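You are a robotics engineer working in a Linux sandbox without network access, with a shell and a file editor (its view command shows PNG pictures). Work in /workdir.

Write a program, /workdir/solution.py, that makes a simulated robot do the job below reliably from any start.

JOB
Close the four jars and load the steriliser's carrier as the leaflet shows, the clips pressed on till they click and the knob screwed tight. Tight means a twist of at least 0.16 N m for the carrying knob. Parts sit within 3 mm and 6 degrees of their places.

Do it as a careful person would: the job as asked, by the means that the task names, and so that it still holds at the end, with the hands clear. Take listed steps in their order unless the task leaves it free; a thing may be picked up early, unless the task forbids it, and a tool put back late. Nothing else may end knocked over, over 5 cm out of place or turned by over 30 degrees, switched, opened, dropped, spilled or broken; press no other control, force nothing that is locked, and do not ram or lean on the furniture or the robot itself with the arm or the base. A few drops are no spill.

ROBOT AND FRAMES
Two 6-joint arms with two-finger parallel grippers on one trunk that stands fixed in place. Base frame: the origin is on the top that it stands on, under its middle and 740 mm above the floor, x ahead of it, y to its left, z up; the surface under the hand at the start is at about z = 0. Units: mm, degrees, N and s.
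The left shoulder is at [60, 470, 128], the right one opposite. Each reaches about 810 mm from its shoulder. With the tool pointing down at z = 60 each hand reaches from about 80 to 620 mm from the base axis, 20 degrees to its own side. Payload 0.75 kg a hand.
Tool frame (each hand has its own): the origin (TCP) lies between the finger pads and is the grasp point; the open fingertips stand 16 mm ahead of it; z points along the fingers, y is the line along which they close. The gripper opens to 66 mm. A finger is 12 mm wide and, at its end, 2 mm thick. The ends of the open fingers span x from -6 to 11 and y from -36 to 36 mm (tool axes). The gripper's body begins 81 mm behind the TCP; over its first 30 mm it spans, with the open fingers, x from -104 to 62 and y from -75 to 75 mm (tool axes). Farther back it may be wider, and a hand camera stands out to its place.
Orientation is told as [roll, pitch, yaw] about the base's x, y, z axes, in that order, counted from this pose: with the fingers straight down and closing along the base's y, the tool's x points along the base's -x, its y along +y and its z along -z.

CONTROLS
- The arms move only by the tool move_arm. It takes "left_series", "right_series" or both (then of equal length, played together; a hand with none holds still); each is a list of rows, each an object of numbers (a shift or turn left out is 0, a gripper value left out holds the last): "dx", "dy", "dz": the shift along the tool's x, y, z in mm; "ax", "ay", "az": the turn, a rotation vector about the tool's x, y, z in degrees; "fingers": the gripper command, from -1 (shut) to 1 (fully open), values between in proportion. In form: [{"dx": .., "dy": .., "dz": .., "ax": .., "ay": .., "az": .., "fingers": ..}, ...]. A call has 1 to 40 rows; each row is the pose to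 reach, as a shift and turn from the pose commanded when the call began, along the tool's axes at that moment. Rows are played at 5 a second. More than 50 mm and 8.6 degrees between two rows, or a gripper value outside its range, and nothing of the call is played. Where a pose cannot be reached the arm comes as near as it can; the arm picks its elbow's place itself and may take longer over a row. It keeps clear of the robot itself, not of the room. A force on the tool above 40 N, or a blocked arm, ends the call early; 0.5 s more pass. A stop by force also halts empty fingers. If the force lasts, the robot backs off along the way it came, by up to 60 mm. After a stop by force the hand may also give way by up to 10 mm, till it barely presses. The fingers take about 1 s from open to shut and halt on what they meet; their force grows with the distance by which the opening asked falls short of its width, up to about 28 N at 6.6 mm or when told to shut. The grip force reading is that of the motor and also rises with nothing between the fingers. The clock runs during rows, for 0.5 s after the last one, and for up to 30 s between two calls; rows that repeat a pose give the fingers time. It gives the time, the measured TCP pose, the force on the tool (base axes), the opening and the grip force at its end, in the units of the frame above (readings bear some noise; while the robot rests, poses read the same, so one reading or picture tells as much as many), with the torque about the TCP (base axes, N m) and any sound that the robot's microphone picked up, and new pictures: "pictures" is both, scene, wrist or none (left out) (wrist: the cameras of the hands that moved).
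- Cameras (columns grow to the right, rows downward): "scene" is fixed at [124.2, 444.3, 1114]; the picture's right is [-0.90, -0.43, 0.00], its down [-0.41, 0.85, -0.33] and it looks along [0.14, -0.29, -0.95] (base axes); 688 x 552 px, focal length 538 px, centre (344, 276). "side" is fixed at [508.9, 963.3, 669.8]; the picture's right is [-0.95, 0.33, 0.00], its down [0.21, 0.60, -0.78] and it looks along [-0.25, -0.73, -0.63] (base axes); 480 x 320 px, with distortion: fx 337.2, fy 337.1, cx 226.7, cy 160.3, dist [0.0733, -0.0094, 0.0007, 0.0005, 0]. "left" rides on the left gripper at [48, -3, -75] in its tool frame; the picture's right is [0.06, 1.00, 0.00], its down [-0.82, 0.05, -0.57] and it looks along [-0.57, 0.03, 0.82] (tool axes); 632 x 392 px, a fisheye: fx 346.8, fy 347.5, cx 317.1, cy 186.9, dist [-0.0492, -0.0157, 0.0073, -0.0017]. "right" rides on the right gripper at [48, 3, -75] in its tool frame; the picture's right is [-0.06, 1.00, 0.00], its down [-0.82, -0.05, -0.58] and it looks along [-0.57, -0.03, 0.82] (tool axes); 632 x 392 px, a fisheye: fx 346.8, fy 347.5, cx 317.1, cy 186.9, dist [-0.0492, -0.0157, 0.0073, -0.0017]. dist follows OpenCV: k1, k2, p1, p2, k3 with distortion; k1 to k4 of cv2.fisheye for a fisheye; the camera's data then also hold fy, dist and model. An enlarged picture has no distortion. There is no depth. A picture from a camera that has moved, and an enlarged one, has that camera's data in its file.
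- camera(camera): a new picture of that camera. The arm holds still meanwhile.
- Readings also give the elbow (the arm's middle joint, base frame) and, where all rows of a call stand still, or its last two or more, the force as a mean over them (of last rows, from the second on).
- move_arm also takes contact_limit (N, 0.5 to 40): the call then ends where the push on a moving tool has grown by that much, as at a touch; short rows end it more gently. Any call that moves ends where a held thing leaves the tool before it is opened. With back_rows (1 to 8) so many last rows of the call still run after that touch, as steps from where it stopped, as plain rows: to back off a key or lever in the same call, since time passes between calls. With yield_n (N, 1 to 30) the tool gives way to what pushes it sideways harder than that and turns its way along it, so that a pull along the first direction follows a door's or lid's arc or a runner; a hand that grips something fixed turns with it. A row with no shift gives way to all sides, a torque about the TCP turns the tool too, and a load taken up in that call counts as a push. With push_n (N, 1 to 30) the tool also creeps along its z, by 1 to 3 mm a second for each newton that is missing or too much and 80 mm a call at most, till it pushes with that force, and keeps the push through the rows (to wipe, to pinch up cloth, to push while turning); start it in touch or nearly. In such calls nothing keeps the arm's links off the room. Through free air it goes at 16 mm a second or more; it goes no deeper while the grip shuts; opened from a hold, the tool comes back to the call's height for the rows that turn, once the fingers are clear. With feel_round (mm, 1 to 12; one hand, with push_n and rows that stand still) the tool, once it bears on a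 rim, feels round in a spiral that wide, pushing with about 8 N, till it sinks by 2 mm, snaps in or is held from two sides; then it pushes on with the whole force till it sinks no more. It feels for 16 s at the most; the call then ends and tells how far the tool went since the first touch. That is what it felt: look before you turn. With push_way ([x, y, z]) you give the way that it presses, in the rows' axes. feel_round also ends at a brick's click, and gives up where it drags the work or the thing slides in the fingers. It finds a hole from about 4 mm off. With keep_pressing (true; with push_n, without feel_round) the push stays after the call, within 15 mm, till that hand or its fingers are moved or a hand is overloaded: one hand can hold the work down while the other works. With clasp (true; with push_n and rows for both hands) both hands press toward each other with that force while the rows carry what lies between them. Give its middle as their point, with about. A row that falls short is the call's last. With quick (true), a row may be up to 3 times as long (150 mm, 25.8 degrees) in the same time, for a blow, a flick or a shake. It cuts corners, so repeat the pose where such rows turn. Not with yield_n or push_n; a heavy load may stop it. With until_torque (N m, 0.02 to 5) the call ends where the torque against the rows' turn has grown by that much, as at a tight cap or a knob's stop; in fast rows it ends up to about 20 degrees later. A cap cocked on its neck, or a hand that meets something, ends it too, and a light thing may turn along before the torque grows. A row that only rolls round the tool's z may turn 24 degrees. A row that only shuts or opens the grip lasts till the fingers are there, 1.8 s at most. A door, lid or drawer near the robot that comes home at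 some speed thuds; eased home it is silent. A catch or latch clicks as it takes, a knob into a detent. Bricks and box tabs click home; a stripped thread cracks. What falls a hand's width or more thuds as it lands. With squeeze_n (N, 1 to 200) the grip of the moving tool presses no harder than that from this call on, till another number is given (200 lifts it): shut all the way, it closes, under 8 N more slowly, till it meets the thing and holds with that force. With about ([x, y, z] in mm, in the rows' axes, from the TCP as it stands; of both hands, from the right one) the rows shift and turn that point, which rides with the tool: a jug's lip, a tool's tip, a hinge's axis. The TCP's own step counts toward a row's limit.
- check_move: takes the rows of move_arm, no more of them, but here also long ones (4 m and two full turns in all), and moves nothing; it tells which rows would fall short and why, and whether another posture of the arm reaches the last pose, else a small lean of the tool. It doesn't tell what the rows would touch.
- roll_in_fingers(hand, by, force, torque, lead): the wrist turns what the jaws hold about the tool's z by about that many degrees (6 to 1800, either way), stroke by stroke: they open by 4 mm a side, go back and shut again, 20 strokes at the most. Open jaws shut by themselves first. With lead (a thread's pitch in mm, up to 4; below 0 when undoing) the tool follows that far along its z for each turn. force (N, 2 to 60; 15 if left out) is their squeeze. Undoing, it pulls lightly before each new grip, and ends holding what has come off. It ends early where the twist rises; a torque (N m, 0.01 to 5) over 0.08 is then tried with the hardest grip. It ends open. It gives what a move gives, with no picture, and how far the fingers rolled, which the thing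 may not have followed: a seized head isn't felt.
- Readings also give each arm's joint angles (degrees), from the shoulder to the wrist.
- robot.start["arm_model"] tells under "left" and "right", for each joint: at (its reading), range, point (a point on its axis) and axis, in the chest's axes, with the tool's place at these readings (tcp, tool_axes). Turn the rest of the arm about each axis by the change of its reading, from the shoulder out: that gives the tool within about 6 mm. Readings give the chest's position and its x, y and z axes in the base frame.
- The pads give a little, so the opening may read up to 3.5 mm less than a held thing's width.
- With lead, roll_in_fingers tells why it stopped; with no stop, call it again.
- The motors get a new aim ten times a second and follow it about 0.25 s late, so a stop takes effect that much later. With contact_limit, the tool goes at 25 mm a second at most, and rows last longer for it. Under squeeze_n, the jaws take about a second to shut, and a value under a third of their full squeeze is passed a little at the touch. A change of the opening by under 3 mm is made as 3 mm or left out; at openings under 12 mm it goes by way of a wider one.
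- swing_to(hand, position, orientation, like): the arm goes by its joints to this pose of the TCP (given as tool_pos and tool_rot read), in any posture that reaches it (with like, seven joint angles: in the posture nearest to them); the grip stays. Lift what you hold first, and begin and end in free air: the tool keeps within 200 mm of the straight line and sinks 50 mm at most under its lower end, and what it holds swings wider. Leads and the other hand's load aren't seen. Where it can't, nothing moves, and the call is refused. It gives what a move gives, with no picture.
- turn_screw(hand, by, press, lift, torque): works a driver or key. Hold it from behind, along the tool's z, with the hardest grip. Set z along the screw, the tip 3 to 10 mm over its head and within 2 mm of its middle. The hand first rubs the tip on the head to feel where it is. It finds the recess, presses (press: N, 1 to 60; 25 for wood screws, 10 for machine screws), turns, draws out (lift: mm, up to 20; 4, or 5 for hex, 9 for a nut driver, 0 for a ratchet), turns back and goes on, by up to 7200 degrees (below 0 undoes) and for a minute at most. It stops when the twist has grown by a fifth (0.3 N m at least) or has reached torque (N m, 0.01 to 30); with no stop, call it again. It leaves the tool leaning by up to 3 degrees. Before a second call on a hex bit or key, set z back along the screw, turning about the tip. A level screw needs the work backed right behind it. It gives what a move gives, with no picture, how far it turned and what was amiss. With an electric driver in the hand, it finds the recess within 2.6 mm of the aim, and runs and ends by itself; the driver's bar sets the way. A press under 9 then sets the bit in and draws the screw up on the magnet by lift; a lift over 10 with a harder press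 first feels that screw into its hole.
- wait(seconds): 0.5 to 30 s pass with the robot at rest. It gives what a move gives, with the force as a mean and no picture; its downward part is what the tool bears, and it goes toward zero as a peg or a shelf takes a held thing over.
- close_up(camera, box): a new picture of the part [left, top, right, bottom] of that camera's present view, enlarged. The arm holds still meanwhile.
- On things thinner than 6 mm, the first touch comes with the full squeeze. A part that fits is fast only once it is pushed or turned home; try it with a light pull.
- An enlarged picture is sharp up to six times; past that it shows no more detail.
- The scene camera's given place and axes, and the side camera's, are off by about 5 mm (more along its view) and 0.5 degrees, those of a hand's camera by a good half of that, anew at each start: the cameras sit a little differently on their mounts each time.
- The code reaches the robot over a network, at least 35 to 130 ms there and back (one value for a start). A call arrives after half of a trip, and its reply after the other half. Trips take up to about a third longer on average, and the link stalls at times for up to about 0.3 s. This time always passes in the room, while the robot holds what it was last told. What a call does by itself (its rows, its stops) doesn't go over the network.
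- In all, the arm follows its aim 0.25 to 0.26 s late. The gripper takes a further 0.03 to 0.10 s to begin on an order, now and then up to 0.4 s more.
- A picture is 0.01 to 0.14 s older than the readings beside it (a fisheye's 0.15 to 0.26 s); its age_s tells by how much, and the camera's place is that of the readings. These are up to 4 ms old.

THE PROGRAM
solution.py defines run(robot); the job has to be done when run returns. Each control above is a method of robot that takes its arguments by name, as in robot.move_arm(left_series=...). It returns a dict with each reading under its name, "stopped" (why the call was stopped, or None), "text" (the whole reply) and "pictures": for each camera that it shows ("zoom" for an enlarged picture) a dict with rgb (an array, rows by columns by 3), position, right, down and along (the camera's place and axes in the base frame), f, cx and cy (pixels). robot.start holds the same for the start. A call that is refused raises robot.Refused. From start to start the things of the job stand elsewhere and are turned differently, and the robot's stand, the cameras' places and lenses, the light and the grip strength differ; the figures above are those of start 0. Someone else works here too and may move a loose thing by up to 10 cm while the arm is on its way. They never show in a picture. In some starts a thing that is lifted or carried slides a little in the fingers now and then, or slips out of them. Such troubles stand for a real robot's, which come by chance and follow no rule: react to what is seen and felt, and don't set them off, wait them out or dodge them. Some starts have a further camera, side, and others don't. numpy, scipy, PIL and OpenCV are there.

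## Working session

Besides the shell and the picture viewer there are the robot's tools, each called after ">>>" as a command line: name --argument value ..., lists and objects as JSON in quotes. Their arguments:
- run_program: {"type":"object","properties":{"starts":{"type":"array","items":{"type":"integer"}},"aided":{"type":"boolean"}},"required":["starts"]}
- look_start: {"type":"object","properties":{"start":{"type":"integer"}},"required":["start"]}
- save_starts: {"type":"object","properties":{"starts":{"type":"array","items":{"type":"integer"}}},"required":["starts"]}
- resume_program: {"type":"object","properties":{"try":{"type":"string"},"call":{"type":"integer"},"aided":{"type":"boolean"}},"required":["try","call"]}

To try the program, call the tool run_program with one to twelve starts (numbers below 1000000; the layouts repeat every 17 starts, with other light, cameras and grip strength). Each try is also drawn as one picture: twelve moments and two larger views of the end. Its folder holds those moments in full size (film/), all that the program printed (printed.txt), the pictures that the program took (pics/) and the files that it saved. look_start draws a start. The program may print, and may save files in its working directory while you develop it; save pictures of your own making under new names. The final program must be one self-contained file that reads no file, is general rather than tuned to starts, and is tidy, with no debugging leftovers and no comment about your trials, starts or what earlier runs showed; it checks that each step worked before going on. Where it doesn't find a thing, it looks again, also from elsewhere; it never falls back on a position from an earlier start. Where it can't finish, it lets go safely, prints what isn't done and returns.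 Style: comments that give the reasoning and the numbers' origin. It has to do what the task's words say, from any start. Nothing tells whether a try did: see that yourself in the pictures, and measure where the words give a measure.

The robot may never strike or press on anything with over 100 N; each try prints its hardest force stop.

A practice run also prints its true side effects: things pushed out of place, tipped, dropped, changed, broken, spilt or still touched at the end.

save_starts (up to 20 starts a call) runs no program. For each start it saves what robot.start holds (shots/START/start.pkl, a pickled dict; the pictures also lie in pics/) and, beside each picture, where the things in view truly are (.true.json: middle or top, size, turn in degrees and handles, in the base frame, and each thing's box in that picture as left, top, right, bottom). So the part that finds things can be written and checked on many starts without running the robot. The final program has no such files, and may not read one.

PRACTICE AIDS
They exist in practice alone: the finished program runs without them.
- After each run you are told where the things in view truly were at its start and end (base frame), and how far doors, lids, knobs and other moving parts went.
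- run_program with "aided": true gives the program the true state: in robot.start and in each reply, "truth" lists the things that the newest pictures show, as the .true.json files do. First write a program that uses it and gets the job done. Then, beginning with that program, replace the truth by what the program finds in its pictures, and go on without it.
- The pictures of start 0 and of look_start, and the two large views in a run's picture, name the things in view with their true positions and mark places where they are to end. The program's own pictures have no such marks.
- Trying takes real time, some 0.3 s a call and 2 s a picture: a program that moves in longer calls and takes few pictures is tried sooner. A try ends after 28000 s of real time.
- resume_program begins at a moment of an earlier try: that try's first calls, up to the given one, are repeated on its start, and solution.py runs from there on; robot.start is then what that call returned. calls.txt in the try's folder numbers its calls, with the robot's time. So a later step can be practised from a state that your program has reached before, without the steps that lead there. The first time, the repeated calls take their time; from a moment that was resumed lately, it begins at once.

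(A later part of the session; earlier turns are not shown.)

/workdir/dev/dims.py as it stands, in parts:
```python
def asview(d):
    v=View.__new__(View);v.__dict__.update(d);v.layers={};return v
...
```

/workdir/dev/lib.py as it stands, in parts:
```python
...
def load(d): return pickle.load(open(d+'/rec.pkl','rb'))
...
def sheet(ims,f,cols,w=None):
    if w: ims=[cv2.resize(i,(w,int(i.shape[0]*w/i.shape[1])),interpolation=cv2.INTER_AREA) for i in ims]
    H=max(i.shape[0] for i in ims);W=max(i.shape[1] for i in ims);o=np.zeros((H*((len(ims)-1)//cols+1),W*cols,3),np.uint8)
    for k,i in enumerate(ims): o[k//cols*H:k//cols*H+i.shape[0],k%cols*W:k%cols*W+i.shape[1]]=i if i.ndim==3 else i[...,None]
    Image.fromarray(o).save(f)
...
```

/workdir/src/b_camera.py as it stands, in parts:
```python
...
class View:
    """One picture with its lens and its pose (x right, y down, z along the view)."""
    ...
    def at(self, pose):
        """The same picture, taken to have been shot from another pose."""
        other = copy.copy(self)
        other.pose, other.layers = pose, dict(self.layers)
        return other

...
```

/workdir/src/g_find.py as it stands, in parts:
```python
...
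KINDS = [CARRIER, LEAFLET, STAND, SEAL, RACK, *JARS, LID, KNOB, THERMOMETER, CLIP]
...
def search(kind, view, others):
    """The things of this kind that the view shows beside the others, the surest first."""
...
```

```bash
cd /workdir; for s in 17 18 21 22 26 27 30 31; do echo "== $s"; tail -n 4 runs/014_start$s/calls.txt | cut -c1-200; grep -v "cal " runs/014_start$s/out.txt | cut -c1-200 | head -50; done
```

```text
== 17
163 366.7 s close_up
164 370.4 s move_arm
165 370.4 s close_up
166 374.7 s move_arm
[21] scene carrier [370.64  58.12  -6.89   0.19   0.67 -91.94] 0.9125585771762529
[21] missing ['damson jar']
[69] look_around [ 120. -600.    0.] ['damson jar']
[72] look_around [120. 600.   0.] ['damson jar']
[74] look_around [ 120. -400.    0.] ['damson jar']
[76] look_around [120. 400.   0.] ['damson jar']
[79] look_around [ 540. -600.    0.] ['damson jar']
[81] look_around [ 330. -600.    0.] ['damson jar']
[84] look_around [120.   0.   0.] ['damson jar']
[87] look_around [330. 600.   0.] ['damson jar']
[90] look_around [ 120. -200.    0.] ['damson jar']
[93] look_around [120. 200.   0.] ['damson jar']
[96] look_around [ 330. -400.    0.] ['damson jar']
[98] look_around [ 330. -200.    0.] ['damson jar']
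[101] look_around [330. 200.   0.] ['damson jar']
[103] look_around [330.   0.   0.] ['damson jar']
[105] look_around [330. 400.   0.] ['damson jar']
[108] look_around [ 540. -400.    0.] ['damson jar']
[110] look_around [ 540. -200.    0.] ['damson jar']
[113] look_around [540.   0.   0.] []
[113] [ 0.44 -0.39 -0.03 -1.38 -0.16 -1.58 -0.    0.   -0.06 -0.07  0.06  0.   -6.43 13.71 -6.71  0.01  0.38  0.04 -2.57  0.72  2.95  0.13 -0.42 -0.26]
[113] [-1.09  0.09  0.51  4.48  0.11  2.35  0.   -0.   -0.06 -0.11 -0.02 -0.   -1.55  7.1  -6.2   0.19 -0.34 -0.09  2.63 -2.18  4.28 -0.08  0.02 -0.07]
[113] carrier [370.64  58.12   0.    -0.    -0.   -91.94] [516, 613]
[113] leaflet [613.31 269.02  -0.62   0.13  -0.2    0.67] [589, 923]
[113] stand [ 569.82 -143.29   -6.54   -0.01    0.09   87.59] [798, 606]
[113] seal [ 217.36 -377.26    7.75    0.17   -0.07  177.81] [862, 183]
[113] seal [ 220.18 -293.05    7.75    0.15   -0.03  177.82] [780, 239]
[113] seal [ 225.65 -124.6     8.86    0.25   -0.05  177.91] [617, 383]
[113] seal [ 222.6  -208.61    9.19    0.18   -0.06  177.93] [698, 308]
[113] rack [ 222.41 -251.54   -9.73    0.3    -0.14   -1.86] [740, 272]
[113] cherry jar [189.8  315.32  -6.29   0.19  -0.14   3.65] [202, 796]
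[113] bean jar [480.87 345.28   0.07   0.09   0.27  -1.46] [439, 917]
[113] mirabelle jar [465.61 597.93   0.79   0.01   0.3   -1.81] [425, 1142]
[113] lid [204.73 431.69  -6.17  -0.05   0.03  -1.15] [150, 913]
[113] lid [549.17 195.43  -6.25  -0.03   0.11  -0.57] [561, 826]
[113] lid [421.68 465.8   -7.87  -0.1    0.09  -0.07] [362, 1003]
[113] lid [175.04  53.43  -6.11   0.01  -0.06  -1.33] [432, 536]
[113] knob [ 509.89 -359.46   -5.75   -0.09   -0.14    0.28] [944, 463]
[113] thermometer [ 565.62 -142.44    5.02    0.06    0.01   -0.67] [794, 602]
[113] clip [ 298.03 -232.29    4.66   70.37  -67.5   -67.56] [742, 336]
[113] clip [541.36 -11.5    5.02  85.25 -33.98 -34.1 ] [681, 665]
[113] clip [ 649.96 -223.77    4.71   71.99   64.81   64.79] [911, 639]
[113] clip [ 523.84 -231.28    6.19   18.46 -117.47 -117.69] [841, 522]
[113] damson jar [551.09  86.7   -5.44   0.15  -0.34  -0.1 ] [623, 742]
[166] real time 410 cpu 41
== 18
18 27.8 s close_up
19 28.0 s close_up
20 28.1 s close_up
21 29.3 s close_up
[21] scene carrier [189.97  28.85   7.65  -0.13  -0.43 167.84] 0.9352307339785463
== 21
18 26.6 s close_up
19 26.8 s close_up
20 26.9 s close_up
21 27.8 s close_up
[21] scene carrier [387.99 109.61  17.52   0.96  -0.08 -96.27] 0.9159709661715297
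== 22
160 358.4 s move_arm
161 361.4 s move_arm
162 361.4 s close_up
163 365.4 s move_arm
[21] scene carrier [381.14  64.89  18.47   0.69  -0.39 -84.56] 0.93241204962949
[21] missing ['cherry jar', 'clip']
[71] look_around [120. 600.   0.] ['cherry jar', 'clip']
[73] look_around [ 120. -600.    0.] ['cherry jar']
[75] look_around [ 540. -600.    0.] ['cherry jar']
[77] look_around [ 330. -600.    0.] ['cherry jar']
[79] look_around [ 120. -400.    0.] ['cherry jar']
[82] look_around [120. 400.   0.] ['cherry jar']
[84] look_around [120.   0.   0.] ['cherry jar']
[87] look_around [330. 600.   0.] ['cherry jar']
[90] look_around [ 120. -200.    0.] ['cherry jar']
[93] look_around [120. 200.   0.] ['cherry jar']
[96] look_around [ 540. -400.    0.] ['cherry jar']
[100] look_around [540. 600.   0.] ['cherry jar']
[102] look_around [540. 400.   0.] ['cherry jar']
[104] look_around [540. 200.   0.] ['cherry jar']
[106] look_around [540.   0.   0.] ['cherry jar']
[109] look_around [ 540. -200.    0.] ['cherry jar']
[112] look_around [330. 400.   0.] []
[112] [ 0.3  -0.43  0.29 -2.31  1.15 -4.48 -0.    0.   -0.06 -0.04 -0.03 -0.   20.39  4.13 -6.43 -0.07  0.34  0.03  2.56  1.31 -0.93  0.05  0.27 -0.29]
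[112] [-0.23 -0.28  0.36 -0.55  1.91 -3.05 -0.    0.01 -0.04 -0.09 -0.02  0.   15.85  2.37 -5.73 -0.18  0.06 -0.02  0.23 -1.96 -2.16  0.03 -0.14 -0.21]
[112] carrier [381.14  64.89   0.     0.     0.   -84.56] [517, 624]
[112] leaflet [612.71 378.73   0.2    0.03   0.     6.28] [560, 1013]
[112] stand [ 559.03 -177.07   -5.07   -0.03   -0.13   75.48] [817, 579]
[112] seal [ 293.12 -304.68    8.36    0.21   -0.07  178.43] [809, 286]
[112] seal [ 295.25 -220.45    8.33    0.2    -0.04  178.37] [729, 343]
[112] seal [ 291.06 -388.82    8.4     0.19   -0.08  178.38] [889, 245]
[112] seal [ 297.32 -136.38    8.68    0.2    -0.1   178.38] [651, 409]
[112] rack [ 294.32 -263.01   -6.78    0.59   -0.3    -1.32] [770, 313]
[112] bean jar [366.25 424.66  -2.6    0.02   0.07  -0.43] [310, 946]
[112] mirabelle jar [436.03 272.24  -2.55   0.01   0.08   0.1 ] [425, 832]
[112] damson jar [237.54 355.47  -5.51   0.32  -0.1    0.82] [211, 844]
[112] lid [633.54  34.81  -6.31  -0.01   0.04  -1.04] [720, 764]
[112] lid [479.96 598.12  -7.96  -0.08   0.07  -0.22] [439, 1148]
[112] lid [478.47 364.68  -6.72  -0.04   0.05  -0.12] [432, 934]
[112] lid [333.83 269.73  -5.05  -0.01  -0.01   1.32] [339, 789]
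[112] knob [ 472.64 -291.72   -4.29   -0.09   -0.1     2.07] [866, 450]
[112] thermometer [ 556.83 -176.38    4.55    0.04    0.     -0.21] [815, 577]
[112] clip [132.85 -56.24   4.52  54.52 -88.45 -88.42] [531, 420]
[112] clip [622.01 -69.23   5.27  81.24  45.83  45.96] [779, 690]
[112] clip [-22.62 579.88   4.81  69.39 -69.08 -69.11] [137, 1053]
[112] clip [ 449.86 -426.14    5.53    4.26  125.39  125.4 ] [977, 392]
[112] cherry jar [178.58 635.51  24.11 -60.85  71.72  63.23] [204, 1112]
[163] real time 405 cpu 47
== 26
119 263.5 s close_up
120 268.5 s move_arm
121 268.5 s close_up
122 272.9 s move_arm
[21] scene carrier [406.54  54.95   7.17   0.49  -0.2  -90.17] 0.9244574317620602
[21] missing ['clip']
[69] look_around [ 120. -600.    0.] []
[69] [-0.17 -0.25 -0.05  0.04  1.28  2.21  0.    0.   -0.02 -0.08  0.02 -0.   21.52  6.08 -6.32  0.22  0.22 -0.02  2.59 -2.36  0.22 -0.14  0.03  0.07]
[69] [-0.39 -0.08 -0.03  0.64 -2.07  1.83  0.   -0.   -0.06 -0.05 -0.01  0.    5.73  5.94 -6.76 -0.1   0.21 -0.03 -0.74 -1.27  2.41 -0.29  0.07 -0.09]
[69] carrier [406.54  54.95   0.    -0.    -0.   -90.17] [541, 629]
[69] leaflet [636.36 376.     1.77  -0.05   0.22   0.08] [584, 1024]
[69] stand [ 570.64 -116.91   -6.21    0.05   -0.17   78.76] [778, 621]
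[69] seal [218.31  -8.36  10.73  -0.05   0.03 175.8 ] [504, 488]
[69] seal [ 200.17 -259.88    9.52   -0.06   -0.02  175.94] [743, 253]
[69] seal [ 206.21 -175.96    9.91   -0.04    0.    175.94] [662, 328]
[69] seal [212.28 -92.16  10.84  -0.05   0.01 175.83] [582, 407]
[69] rack [ 208.91 -134.43   -7.42   -0.     -0.    175.89] [622, 367]
[69] cherry jar [440.73 517.22  -0.94  -0.04   0.14   0.44] [384, 1058]
[69] bean jar [164.38 198.43  -2.46   0.25   0.15   2.55] [291, 677]
[69] mirabelle jar [534.4  330.38  -1.47   0.07   0.24  -0.89] [495, 930]
[69] damson jar [377.88 340.39  -0.02  -0.08   0.11  -0.85] [343, 871]
[69] lid [543.87 466.73  -5.97  -0.06   0.03   1.33] [484, 1054]
[69] lid [222.55 104.53  -4.56   0.05   0.01  -1.51] [400, 597]
[69] lid [531.05 223.89  -5.87   0.01   0.     0.43] [531, 839]
[69] lid [328.56 229.15  -4.74   0.03   0.    -0.42] [361, 749]
[69] knob [ 535.76 -209.57   -4.26   -0.03   -0.19   -0.04] [830, 542]
[69] thermometer [ 567.19 -117.52    8.34   -0.1     0.09   -1.92] [776, 618]
[69] clip [ 422.48 -154.85    7.82    8.26 -123.31 -123.28] [722, 480]
[69] clip [ 423.53 -434.81    6.72   72.31  -64.59  -64.38] [975, 365]
[69] clip [663.21 -18.04   5.74  89.97   3.64   3.53] [776, 754]
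[69] clip [  46.22 -599.36   21.32   -0.     -0.      0.24] [1069, 130]
[122] real time 320 cpu 39
== 27
19 28.4 s close_up
20 28.5 s close_up
21 29.7 s close_up
22 49.2 s move_arm
[21] scene carrier [350.69  -4.48   6.32   0.08  -0.25 -89.72] 0.9045253660886071
[21] missing ['damson jar']
== 30
117 254.8 s move_arm
118 259.0 s move_arm
119 259.1 s close_up
120 263.3 s move_arm
[21] scene carrier [404.49  47.72   9.69  -0.01  -0.58 -89.75] 0.8964349447292027
[21] missing []
[66] [-0.18  0.53  0.24  1.56  0.14  0.02  0.   -0.   -0.02 -0.07 -0.05 -0.   13.68 -5.32 -5.86  0.24 -0.63 -0.02 -1.59  1.26  1.24  0.19  0.17 -0.53]
[66] [-0.64 -0.22  0.46  2.9  -0.74 -1.02  0.   -0.   -0.07 -0.05 -0.03 -0.   14.05 -5.6  -6.32 -0.    0.06 -0.06  0.17  1.46 -0.03 -0.01  0.14 -0.15]
[66] carrier [404.49  47.72   0.     0.     0.   -89.75] [545, 622]
[66] leaflet [617.2  313.    -0.4   -0.01  -0.37  -1.38] [579, 961]
[66] stand [ 411.76 -173.77   -4.52   -0.1    -0.13   81.59] [734, 460]
[66] seal [ 291.36 -120.61    7.95   -0.02    0.03 -176.79] [634, 419]
[66] seal [ 295.31 -203.96    9.79   -0.01    0.04 -176.94] [714, 355]
[66] seal [ 299.48 -287.92   10.13    0.      0.08 -176.97] [795, 301]
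[66] seal [ 303.62 -371.58   10.64   -0.04    0.08 -176.85] [876, 263]
[66] rack [ 297.77 -247.75   -8.53    0.46    0.01    2.91] [756, 325]
[66] cherry jar [453.   522.6   -0.66   0.13   0.1   -4.57] [397, 1068]
[66] bean jar [440.49 220.72  -1.94  -0.05   0.22  -2.13] [455, 789]
[66] mirabelle jar [144.53 236.21  -0.64  -0.02  -0.24  -1.65] [249, 711]
[66] damson jar [438.61 413.01  -1.77  -0.13   0.03  -0.11] [383, 961]
[66] lid [214.46 506.2   -6.27   0.08  -0.03  -0.29] [159, 988]
[66] lid [236.08 194.34  -5.88  -0.06  -0.04  -0.09] [327, 687]
[66] lid [315.   298.92  -5.25  -0.01  -0.06  -0.16] [307, 810]
[66] lid [441.74 317.79  -5.84  -0.    -0.03  -0.11] [411, 875]
[66] knob [ 500.41 -237.31   -7.34   -0.09   -0.12    0.1 ] [833, 498]
[66] thermometer [ 410.24 -172.1     4.5    -0.02    0.09    1.23] [731, 460]
[66] clip [ 244.58 -476.2     5.12   85.48  -33.62  -33.76] [964, 185]
[66] clip [606.74  13.93   6.38  56.51 -86.23 -86.19] [712, 730]
[66] clip [ 657.38 -121.52    6.92   41.74 -100.88 -100.84] [841, 692]
[66] clip [ 511.29 -370.71    4.8    88.56  -18.81  -18.93] [954, 462]
[120] real time 294 cpu 34
== 31
63 140.9 s close_up
64 145.1 s move_arm
65 145.2 s close_up
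66 148.0 s move_arm
[21] scene carrier [336.36 -13.1    8.13  -0.06  -0.55 -93.32] 0.9229958615773483
[21] missing []
[66] Traceback (most recent call last):
  File "solution.py", line 1373, in run
    try: _run(_rec)
         ~~~~^^^^^^
  File "solution.py", line 1325, in run
    b=Bench(robot);b.set_up();SAVE['errors']={a.side:a.errors for a in b.arms};SAVE['things']=[(t.kind.name,t.pose) for t in b.things];SAVE['looks']=[]
                   ~~~~~~~~^^
  File "solution.py", line 1319, in set_up
    Calibration(arm, self.things[0].pose).run(self.blocks())
    ~~~~~~~~~~~~~~~~~~~~~~~~~~~~~~~~~~~~~~~~~^^^^^^^^^^^^^^^
  File "solution.py", line 1172, in run
    arm.go(route(arm, posture, OPEN_HAND, blocks))
    ~~~~~~^^^^^^^^^^^^^^^^^^^^^^^^^^^^^^^^^^^^^^^^
  File "solution.py", line 451, in go
    raise Trouble(f"the {self.side} arm was stopped: {stopped}")
<run_path>.Trouble: the right arm was stopped: stopped in row 10 (right hand): the force on the tool passed its limit at 40 N (the readings are from after the stop) (hand on the other arm); the comman

[66] real time 208 cpu 26
```

```bash
cd /workdir; cat dev/lib.py dev/dims.py dev/shp.py; cat dev/v8.py; free -m; cat runs/014_start18/printed.txt | head; ls runs/014_start18/pics | head -30
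```

```text
import pickle,glob,sys,time,os
from PIL import Image
exec(''.join(open(f).read() for f in sorted(glob.glob('/workdir/src/[a-z]_*.py'))))
np.set_printoptions(suppress=True,precision=2,linewidth=220)
def load(d): return pickle.load(open(d+'/rec.pkl','rb'))
def rpy(p,r):
    T=shift(*p);T[:3,:3]=Rotation.from_euler('xyz',r,degrees=True).as_matrix();return T@FINGERS_DOWN
def dots(view,P,im=None,sc=1,col=(255,0,0),r=1):
    if im is None: im=cv2.resize(view.rgb,None,fx=sc,fy=sc,interpolation=cv2.INTER_CUBIC)
    sc=im.shape[1]/view.rgb.shape[1]
    for u in view.pixels(P):
        if np.all(np.abs(u)<5000): cv2.circle(im,(int((u[0]+.5)*sc*8-4),int((u[1]+.5)*sc*8-4)),int(8*r),col,-1,cv2.LINE_AA,3)
    return im
def sheet(ims,f,cols,w=None):
    if w: ims=[cv2.resize(i,(w,int(i.shape[0]*w/i.shape[1])),interpolation=cv2.INTER_AREA) for i in ims]
    H=max(i.shape[0] for i in ims);W=max(i.shape[1] for i in ims);o=np.zeros((H*((len(ims)-1)//cols+1),W*cols,3),np.uint8)
    for k,i in enumerate(ims): o[k//cols*H:k//cols*H+i.shape[0],k%cols*W:k%cols*W+i.shape[1]]=i if i.ndim==3 else i[...,None]
    Image.fromarray(o).save(f)
def stitched(S):
    v=View(S['scene']);big=np.zeros((552*3,688*3,3),np.uint8);c=v.centre*3
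    for t in S['tiles']:
        w=View(t);k=3*v.focal[0]/w.focal[0];x,y=np.rint((c-k*w.centre)/3).astype(int).clip(0)
        g=v.rgb[y:y+184,x:x+229].mean()/w.rgb.mean()
        cv2.warpAffine(np.clip(w.rgb*g,0,255).astype(np.uint8),np.array([[k,0,c[0]-k*w.centre[0]],[0,k,c[1]-k*w.centre[1]]]),big.shape[1::-1],big,cv2.INTER_LINEAR,cv2.BORDER_TRANSPARENT)
    return View(dict(S['scene'],rgb=big,f=v.focal[0]*3,cx=c[0],cy=c[1]))
def asview(d):
    v=View.__new__(View);v.__dict__.update(d);v.layers={};return v
def refine_dims(make,G,items,keys,doubt,its=5,prior=1.0,widths=(1.5,1,1)):
    """items: list of [views,pose,(guess)]; joint fit of dims with a pose each"""
    for it in range(its):
        sh=make(G);Hs=np.eye(len(keys))/prior**2;bs=np.zeros(len(keys));sc=[]
        alt=[make({**G,k:G[k]+1e-3}) for k in keys]
        dP=np.stack([(a.edges[:,:3]-sh.edges[:,:3])/1e-3 if a.edges.shape==sh.edges.shape else 0*sh.edges[:,:3] for a in alt])
        sh.edges=np.hstack([sh.edges,np.arange(len(sh.edges))[:,None]])
        for item in items:
            vs,pose=item[:2];guess=item[2] if len(item)>2 else pose
            f=Fit(sh,vs,guess,doubt,pose,widths=widths);item[1]=f.pose;sc.append(f.score)
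            H=0;b=0
            for v in vs:
                e,c,fr=sh.outline(v,f.pose);px,ac=project(v,f.pose,e);sl,ms,st,cn,_=f.compare(sh,v,widths[-1],())
                idx=e[:,-1].astype(int);J=np.stack([((v.pixels(apply(f.pose,e[:,:3]+.01*d[idx]))-px)*ac).sum(1)/.01 for d in dP],1)
                J=np.hstack([sl*np.array(doubt),J]);W=cn*np.clip((st-1.2)/4.8,0,1)**.5/(1+(ms/widths[-1])**2)/c.sum()/.01
                H=H+J.T*W@J;b=b+J.T@(W*ms)
                v.layers={}
            K=H[6:,:6]@np.linalg.inv(H[:6,:6]+np.eye(6));Hs+=H[6:,6:]-K@H[:6,6:];bs+=b[6:]-K@b[:6]
        d=np.linalg.solve(Hs,bs)*1.3;G.update({k:G[k]+x for k,x in zip(keys,d)})
        print({k:round(float(v),2) for k,v in G.items()},round(np.mean(sc),3))
    return G
def orange(c): return (c[...,0]-1.6*c[...,1]+0.6*c[...,2])
def ns(G): return type('g',(),G)
GJ=dict(rb=25.75,z0=1.5,zc=69,rf=28.5,z1=72,z2=77,rl=22.25,z3=79.5,rt=21,zt=81,rm=19)
def mk_jar(G):
    g=ns(G);return Shape(lathe((0,0,UNSEEN),(g.rb,g.z0,OUTLINE),(g.rb,g.zc,(0,.3,0)),(g.rf,g.z1,GLASS),(g.rf,g.z2,GLASS),(g.rl,g.z2,(0,.4,.4)),(g.rl,g.z3,UNSEEN),(g.rt,g.zt,(0,.4,.4)),(g.rm,g.zt,GLASS),(g.rm,70,UNSEEN)))
GL=dict(r0=15.25,r1=17.85,z1=6,r2=28.5,z2=15.3,r3=27,z3=17)
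def mk_lid(G):
    g=ns(G);return Shape(lathe((0,0,UNSEEN),(g.r0,0,(.4,.4,.4)),(g.r1,g.z1,(.3,.3,.3)),(g.r2,g.z1,(.2,1,.2)),(g.r2,g.z2,(0,1,.2)),(g.r3,g.z3,(0,1,.3)),(0,g.z3,UNSEEN)))
GS=dict(ro=28.5,ri=23,h=4,t1=39.5,tw=5,t0=0.3,t2=3.7)
def mk_seal(G):
    g=ns(G);ring=lathe((g.ri,0,UNSEEN),(g.ro,0,OUTLINE),(g.ro,g.h,OUTLINE),(g.ri,g.h,OUTLINE),(g.ri,0,OUTLINE),(g.ro,0,UNSEEN))
    tab=cuboid(26,g.t1,-g.tw,g.tw,g.t0,g.t2,OUTLINE,step=.8)
    return Shape(ring[(ring[:,0]<25)|(np.abs(ring[:,1])>6)],tab[tab[:,0]>29.5],tone=orange)
GC=dict(xo=34,xr=31.5,xk=29,zk=-18,xt=32,zt=-24.4,zb=1.6,w=7,bx=13,bw=6,bz=9.6)
def mk_clip(G):
    g=ns(G);half=[(g.xr,0),(g.xk,g.zk),(g.xt,g.zt),(g.xo,g.zt),(g.xo,g.zb)];poly=half+[(-x,z) for x,z in half[::-1]]
    blk=cuboid(-g.bx,g.bx,-g.bw,g.bw,g.zb,g.bz,SOFT,step=1.5)
    return Shape(moved(turn('x',90),prism(poly,-g.w,g.w,SOFT,step=2)),blk[blk[:,2]>2])
GK=dict(rs=10.5,z1=13,rh=18,z2=19,z3=32,r4=17,z4=34,r5=15,z5=35)
def mk_knob(G):
    g=ns(G);return Shape(lathe((0,0,UNSEEN),(g.rs,0,OUTLINE),(g.rs,g.z1,UNSEEN),(g.rh,g.z2,OUTLINE),(g.rh,g.z3,OUTLINE),(g.r4,g.z4,OUTLINE),(g.r5,g.z5,OUTLINE),(0,g.z5,UNSEEN),step=1.5),tone=darkness)
GT=dict(r=7,rc=8.5,z1=168,z2=184)
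def mk_thermo(G):
    g=ns(G);return Shape(lathe((g.r,55,UNSEEN),(g.r,g.z1-4,OUTLINE),(g.r,g.z1-3,UNSEEN),step=4),lathe((0,g.z1,UNSEEN),(g.rc,g.z1,OUTLINE),(g.rc,g.z2,SOFT),(0,g.z2,UNSEEN),step=1.5))
GD=dict(p=39,pz=6,b=28,bz=46,hr=8.5)
def mk_stand(G):
    g=ns(G);blk=cuboid(-g.b,g.b,-g.b,g.b,g.pz,g.bz,SOFT)
    return Shape(cuboid(-g.p,g.p,-g.p,g.p,0,g.pz,OUTLINE),blk[blk[:,2]>g.pz+.1],lathe((12,g.bz,UNSEEN),(g.hr,g.bz,SOFT),(g.hr,30,UNSEEN)))
GF=dict(w=211,h=299,a=30)
def mk_leaf(G):
    g=ns(G);return Shape(moved(turn('y',g.a),cuboid(0,1,-g.w,g.w,0,g.h,OUTLINE,step=8)))
exec(open('dev/lib.py').read())
ims=[];ALL={}
for s in (18,19,20,22,23,24,25,29,32,33):
    st,calls,S=load(f'runs/013_start{s}');v=stitched(S);im=v.rgb.copy();t0=time.time();print(s,end=' ');things=[]
    for side in('left','right'):
        q=np.array([125*np.sign(SHOULDERS[side][1,3]),-35,112,0,103,0.]);u,f,t=[SHOULDERS[side]@l for l in chain(q)]
        for P in (apply(SHOULDERS[side],grid([-100,100],[-100,100],[-128])*[.8,.8,1]),apply(u,grid([-35,95],[-65,65],[0,340])),apply(f,grid([0,300],[-35,35],[-35,35])),apply(t,grid([-100,60],[-75,75],[-200,-60]))): v.hide(P,3)
    v.hide(grid([-50,50],[-50,50],[0,60]),2);v.hide(grid([-25,25],[-25,25],[0,800]),2)
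    for k in KINDS:
        o=search(k,v,things);things+=o[:k.count]
        for a in o[:k.count]: e,c,fr=k.shape.outline(v,a.pose);dots(v,apply(a.pose,e[:,:3]),im,r=2)
        print(k.name[:5],' '.join('%.2f/%.2f'%(a.cue,a.score)+('!' if i>=k.count else '') for i,a in enumerate(o))+(' MISSING' if len(o)<k.count else ''),end='; ')
    print(round(time.time()-t0,1));ims.append(im);ALL[s]=[(t.kind.name,t.pose) for t in things]
sheet(ims[:9],'/tmp/a.png',3,680);pickle.dump(ALL,open('/tmp/det.pkl','wb'))
               total        used        free      shared  buff/cache   available
Mem:            3984         340        3491          13         373        3643
Swap:              0           0           0
000_left.json
000_left.png
000_right.json
000_right.png
000_scene.json
000_scene.png
000_side.json
000_side.png
015_scene.json
015_scene.png
016_zoom.json
016_zoom.png
017_zoom.json
017_zoom.png
018_zoom.json
018_zoom.png
019_zoom.json
019_zoom.png
020_zoom.json
020_zoom.png
021_zoom.json
021_zoom.png
022_zoom.json
022_zoom.png
023_zoom.json
023_zoom.png
024_zoom.json
024_zoom.png
025_zoom.json
025_zoom.png
```

```bash
cd /workdir; cat > dev/m1.py <<'E'
exec(open('dev/lib.py').read())
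import resource
st,calls,S=load('runs/014_start30')
v=View(dict(st['pictures']['scene'],rgb=S['overview'],f=3*st['pictures']['scene']['f'],fy=3*st['pictures']['scene']['f'],cx=3*st['pictures']['scene']['cx'],cy=3*st['pictures']['scene']['cy'])).at(S['scene_pose'])
things=[]
rss=lambda:resource.getrusage(0).ru_maxrss//1024
print(rss())
for k in KINDS:
    t=time.time();things+=search(k,v,things)[:k.count];print(k.name,rss(),round(time.time()-t,1),len(v.layers))
print({str(k)[:40]:(x.nbytes//2**20 if hasattr(x,'nbytes') else sum(y.nbytes for y in x)//2**20) for k,x in v.layers.items()})
E
python3 dev/m1.py
```

```text
145
carrier 514 1.4 7
leaflet 514 0.8 10
stand 514 0.2 11
seal 567 0.8 14
rack 646 0.8 17
cherry jar 646 0.4 18
bean jar 646 0.3 18
mirabelle jar 646 0.3 18
damson jar 646 0.3 18
lid 646 0.3 19
knob 724 0.5 22
thermometer 724 0.1 23
clip 854 2.5 25
{'colours': 39, 'soft': 39, "('plan', 10)": 9, "('plan', 0)": 9, 'table': 0, 'None': 39, '(None, 1.5)': 26, "('plan', 60)": 9, '<function brightness at 0x7f5cff7619e0>': 13, '(<function brightness at 0x7f5cff7619e0>': 26, "('plan', 25)": 9, "('plan', 20)": 9, '<function orangeness at 0x7f5cff761940>': 13, '(<function orangeness at 0x7f5cff761940>': 26, "('plan', 6)": 9, '<function warmth at 0x7f5cff761a80>': 13, '(<function warmth at 0x7f5cff761a80>, 5.': 26, "('plan', 45)": 9, "('plan', 12)": 9, "('plan', 28)": 9, '<function darkness at 0x7f5cff761800>': 13, '(<function darkness at 0x7f5cff761800>, ': 26, "('plan', 185)": 9, "('plan', 7)": 9, '(None, 1.0)': 26}
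```

```bash
cd /workdir; cat > dev/d1.py <<'E'
exec(open('dev/lib.py').read());exec(open('dev/dims.py').read());exec(open('dev/shp.py').read())
L=[]
for s in (17,22,26,30):
    st,calls,S=load(f'runs/014_start{s}');L+=[(s,n,p,asview(d)) for n,p,d in S['looks']]
import collections;print(collections.Counter(n for _,n,_,_ in L))
pickle.dump([(s,n,p,v.__dict__) for s,n,p,v in L],open('/tmp/looks.pkl','wb'))
sheet([v.rgb for s,n,p,v in L if n=='clip'],'/tmp/a.png',5,380)
sheet([v.rgb for s,n,p,v in L if 'jar' in n],'/tmp/b.png',5,380)
sheet([v.rgb for s,n,p,v in L if n in('lid','seal')],'/tmp/c.png',6,320)
sheet([v.rgb for s,n,p,v in L if n in('knob','thermometer')],'/tmp/d.png',6,320)
E
python3 dev/d1.py
```

```text
Counter({'clip': 20, 'lid': 12, 'seal': 12, 'knob': 12, 'thermometer': 12, 'mirabelle jar': 9, 'damson jar': 8, 'cherry jar': 3})
```

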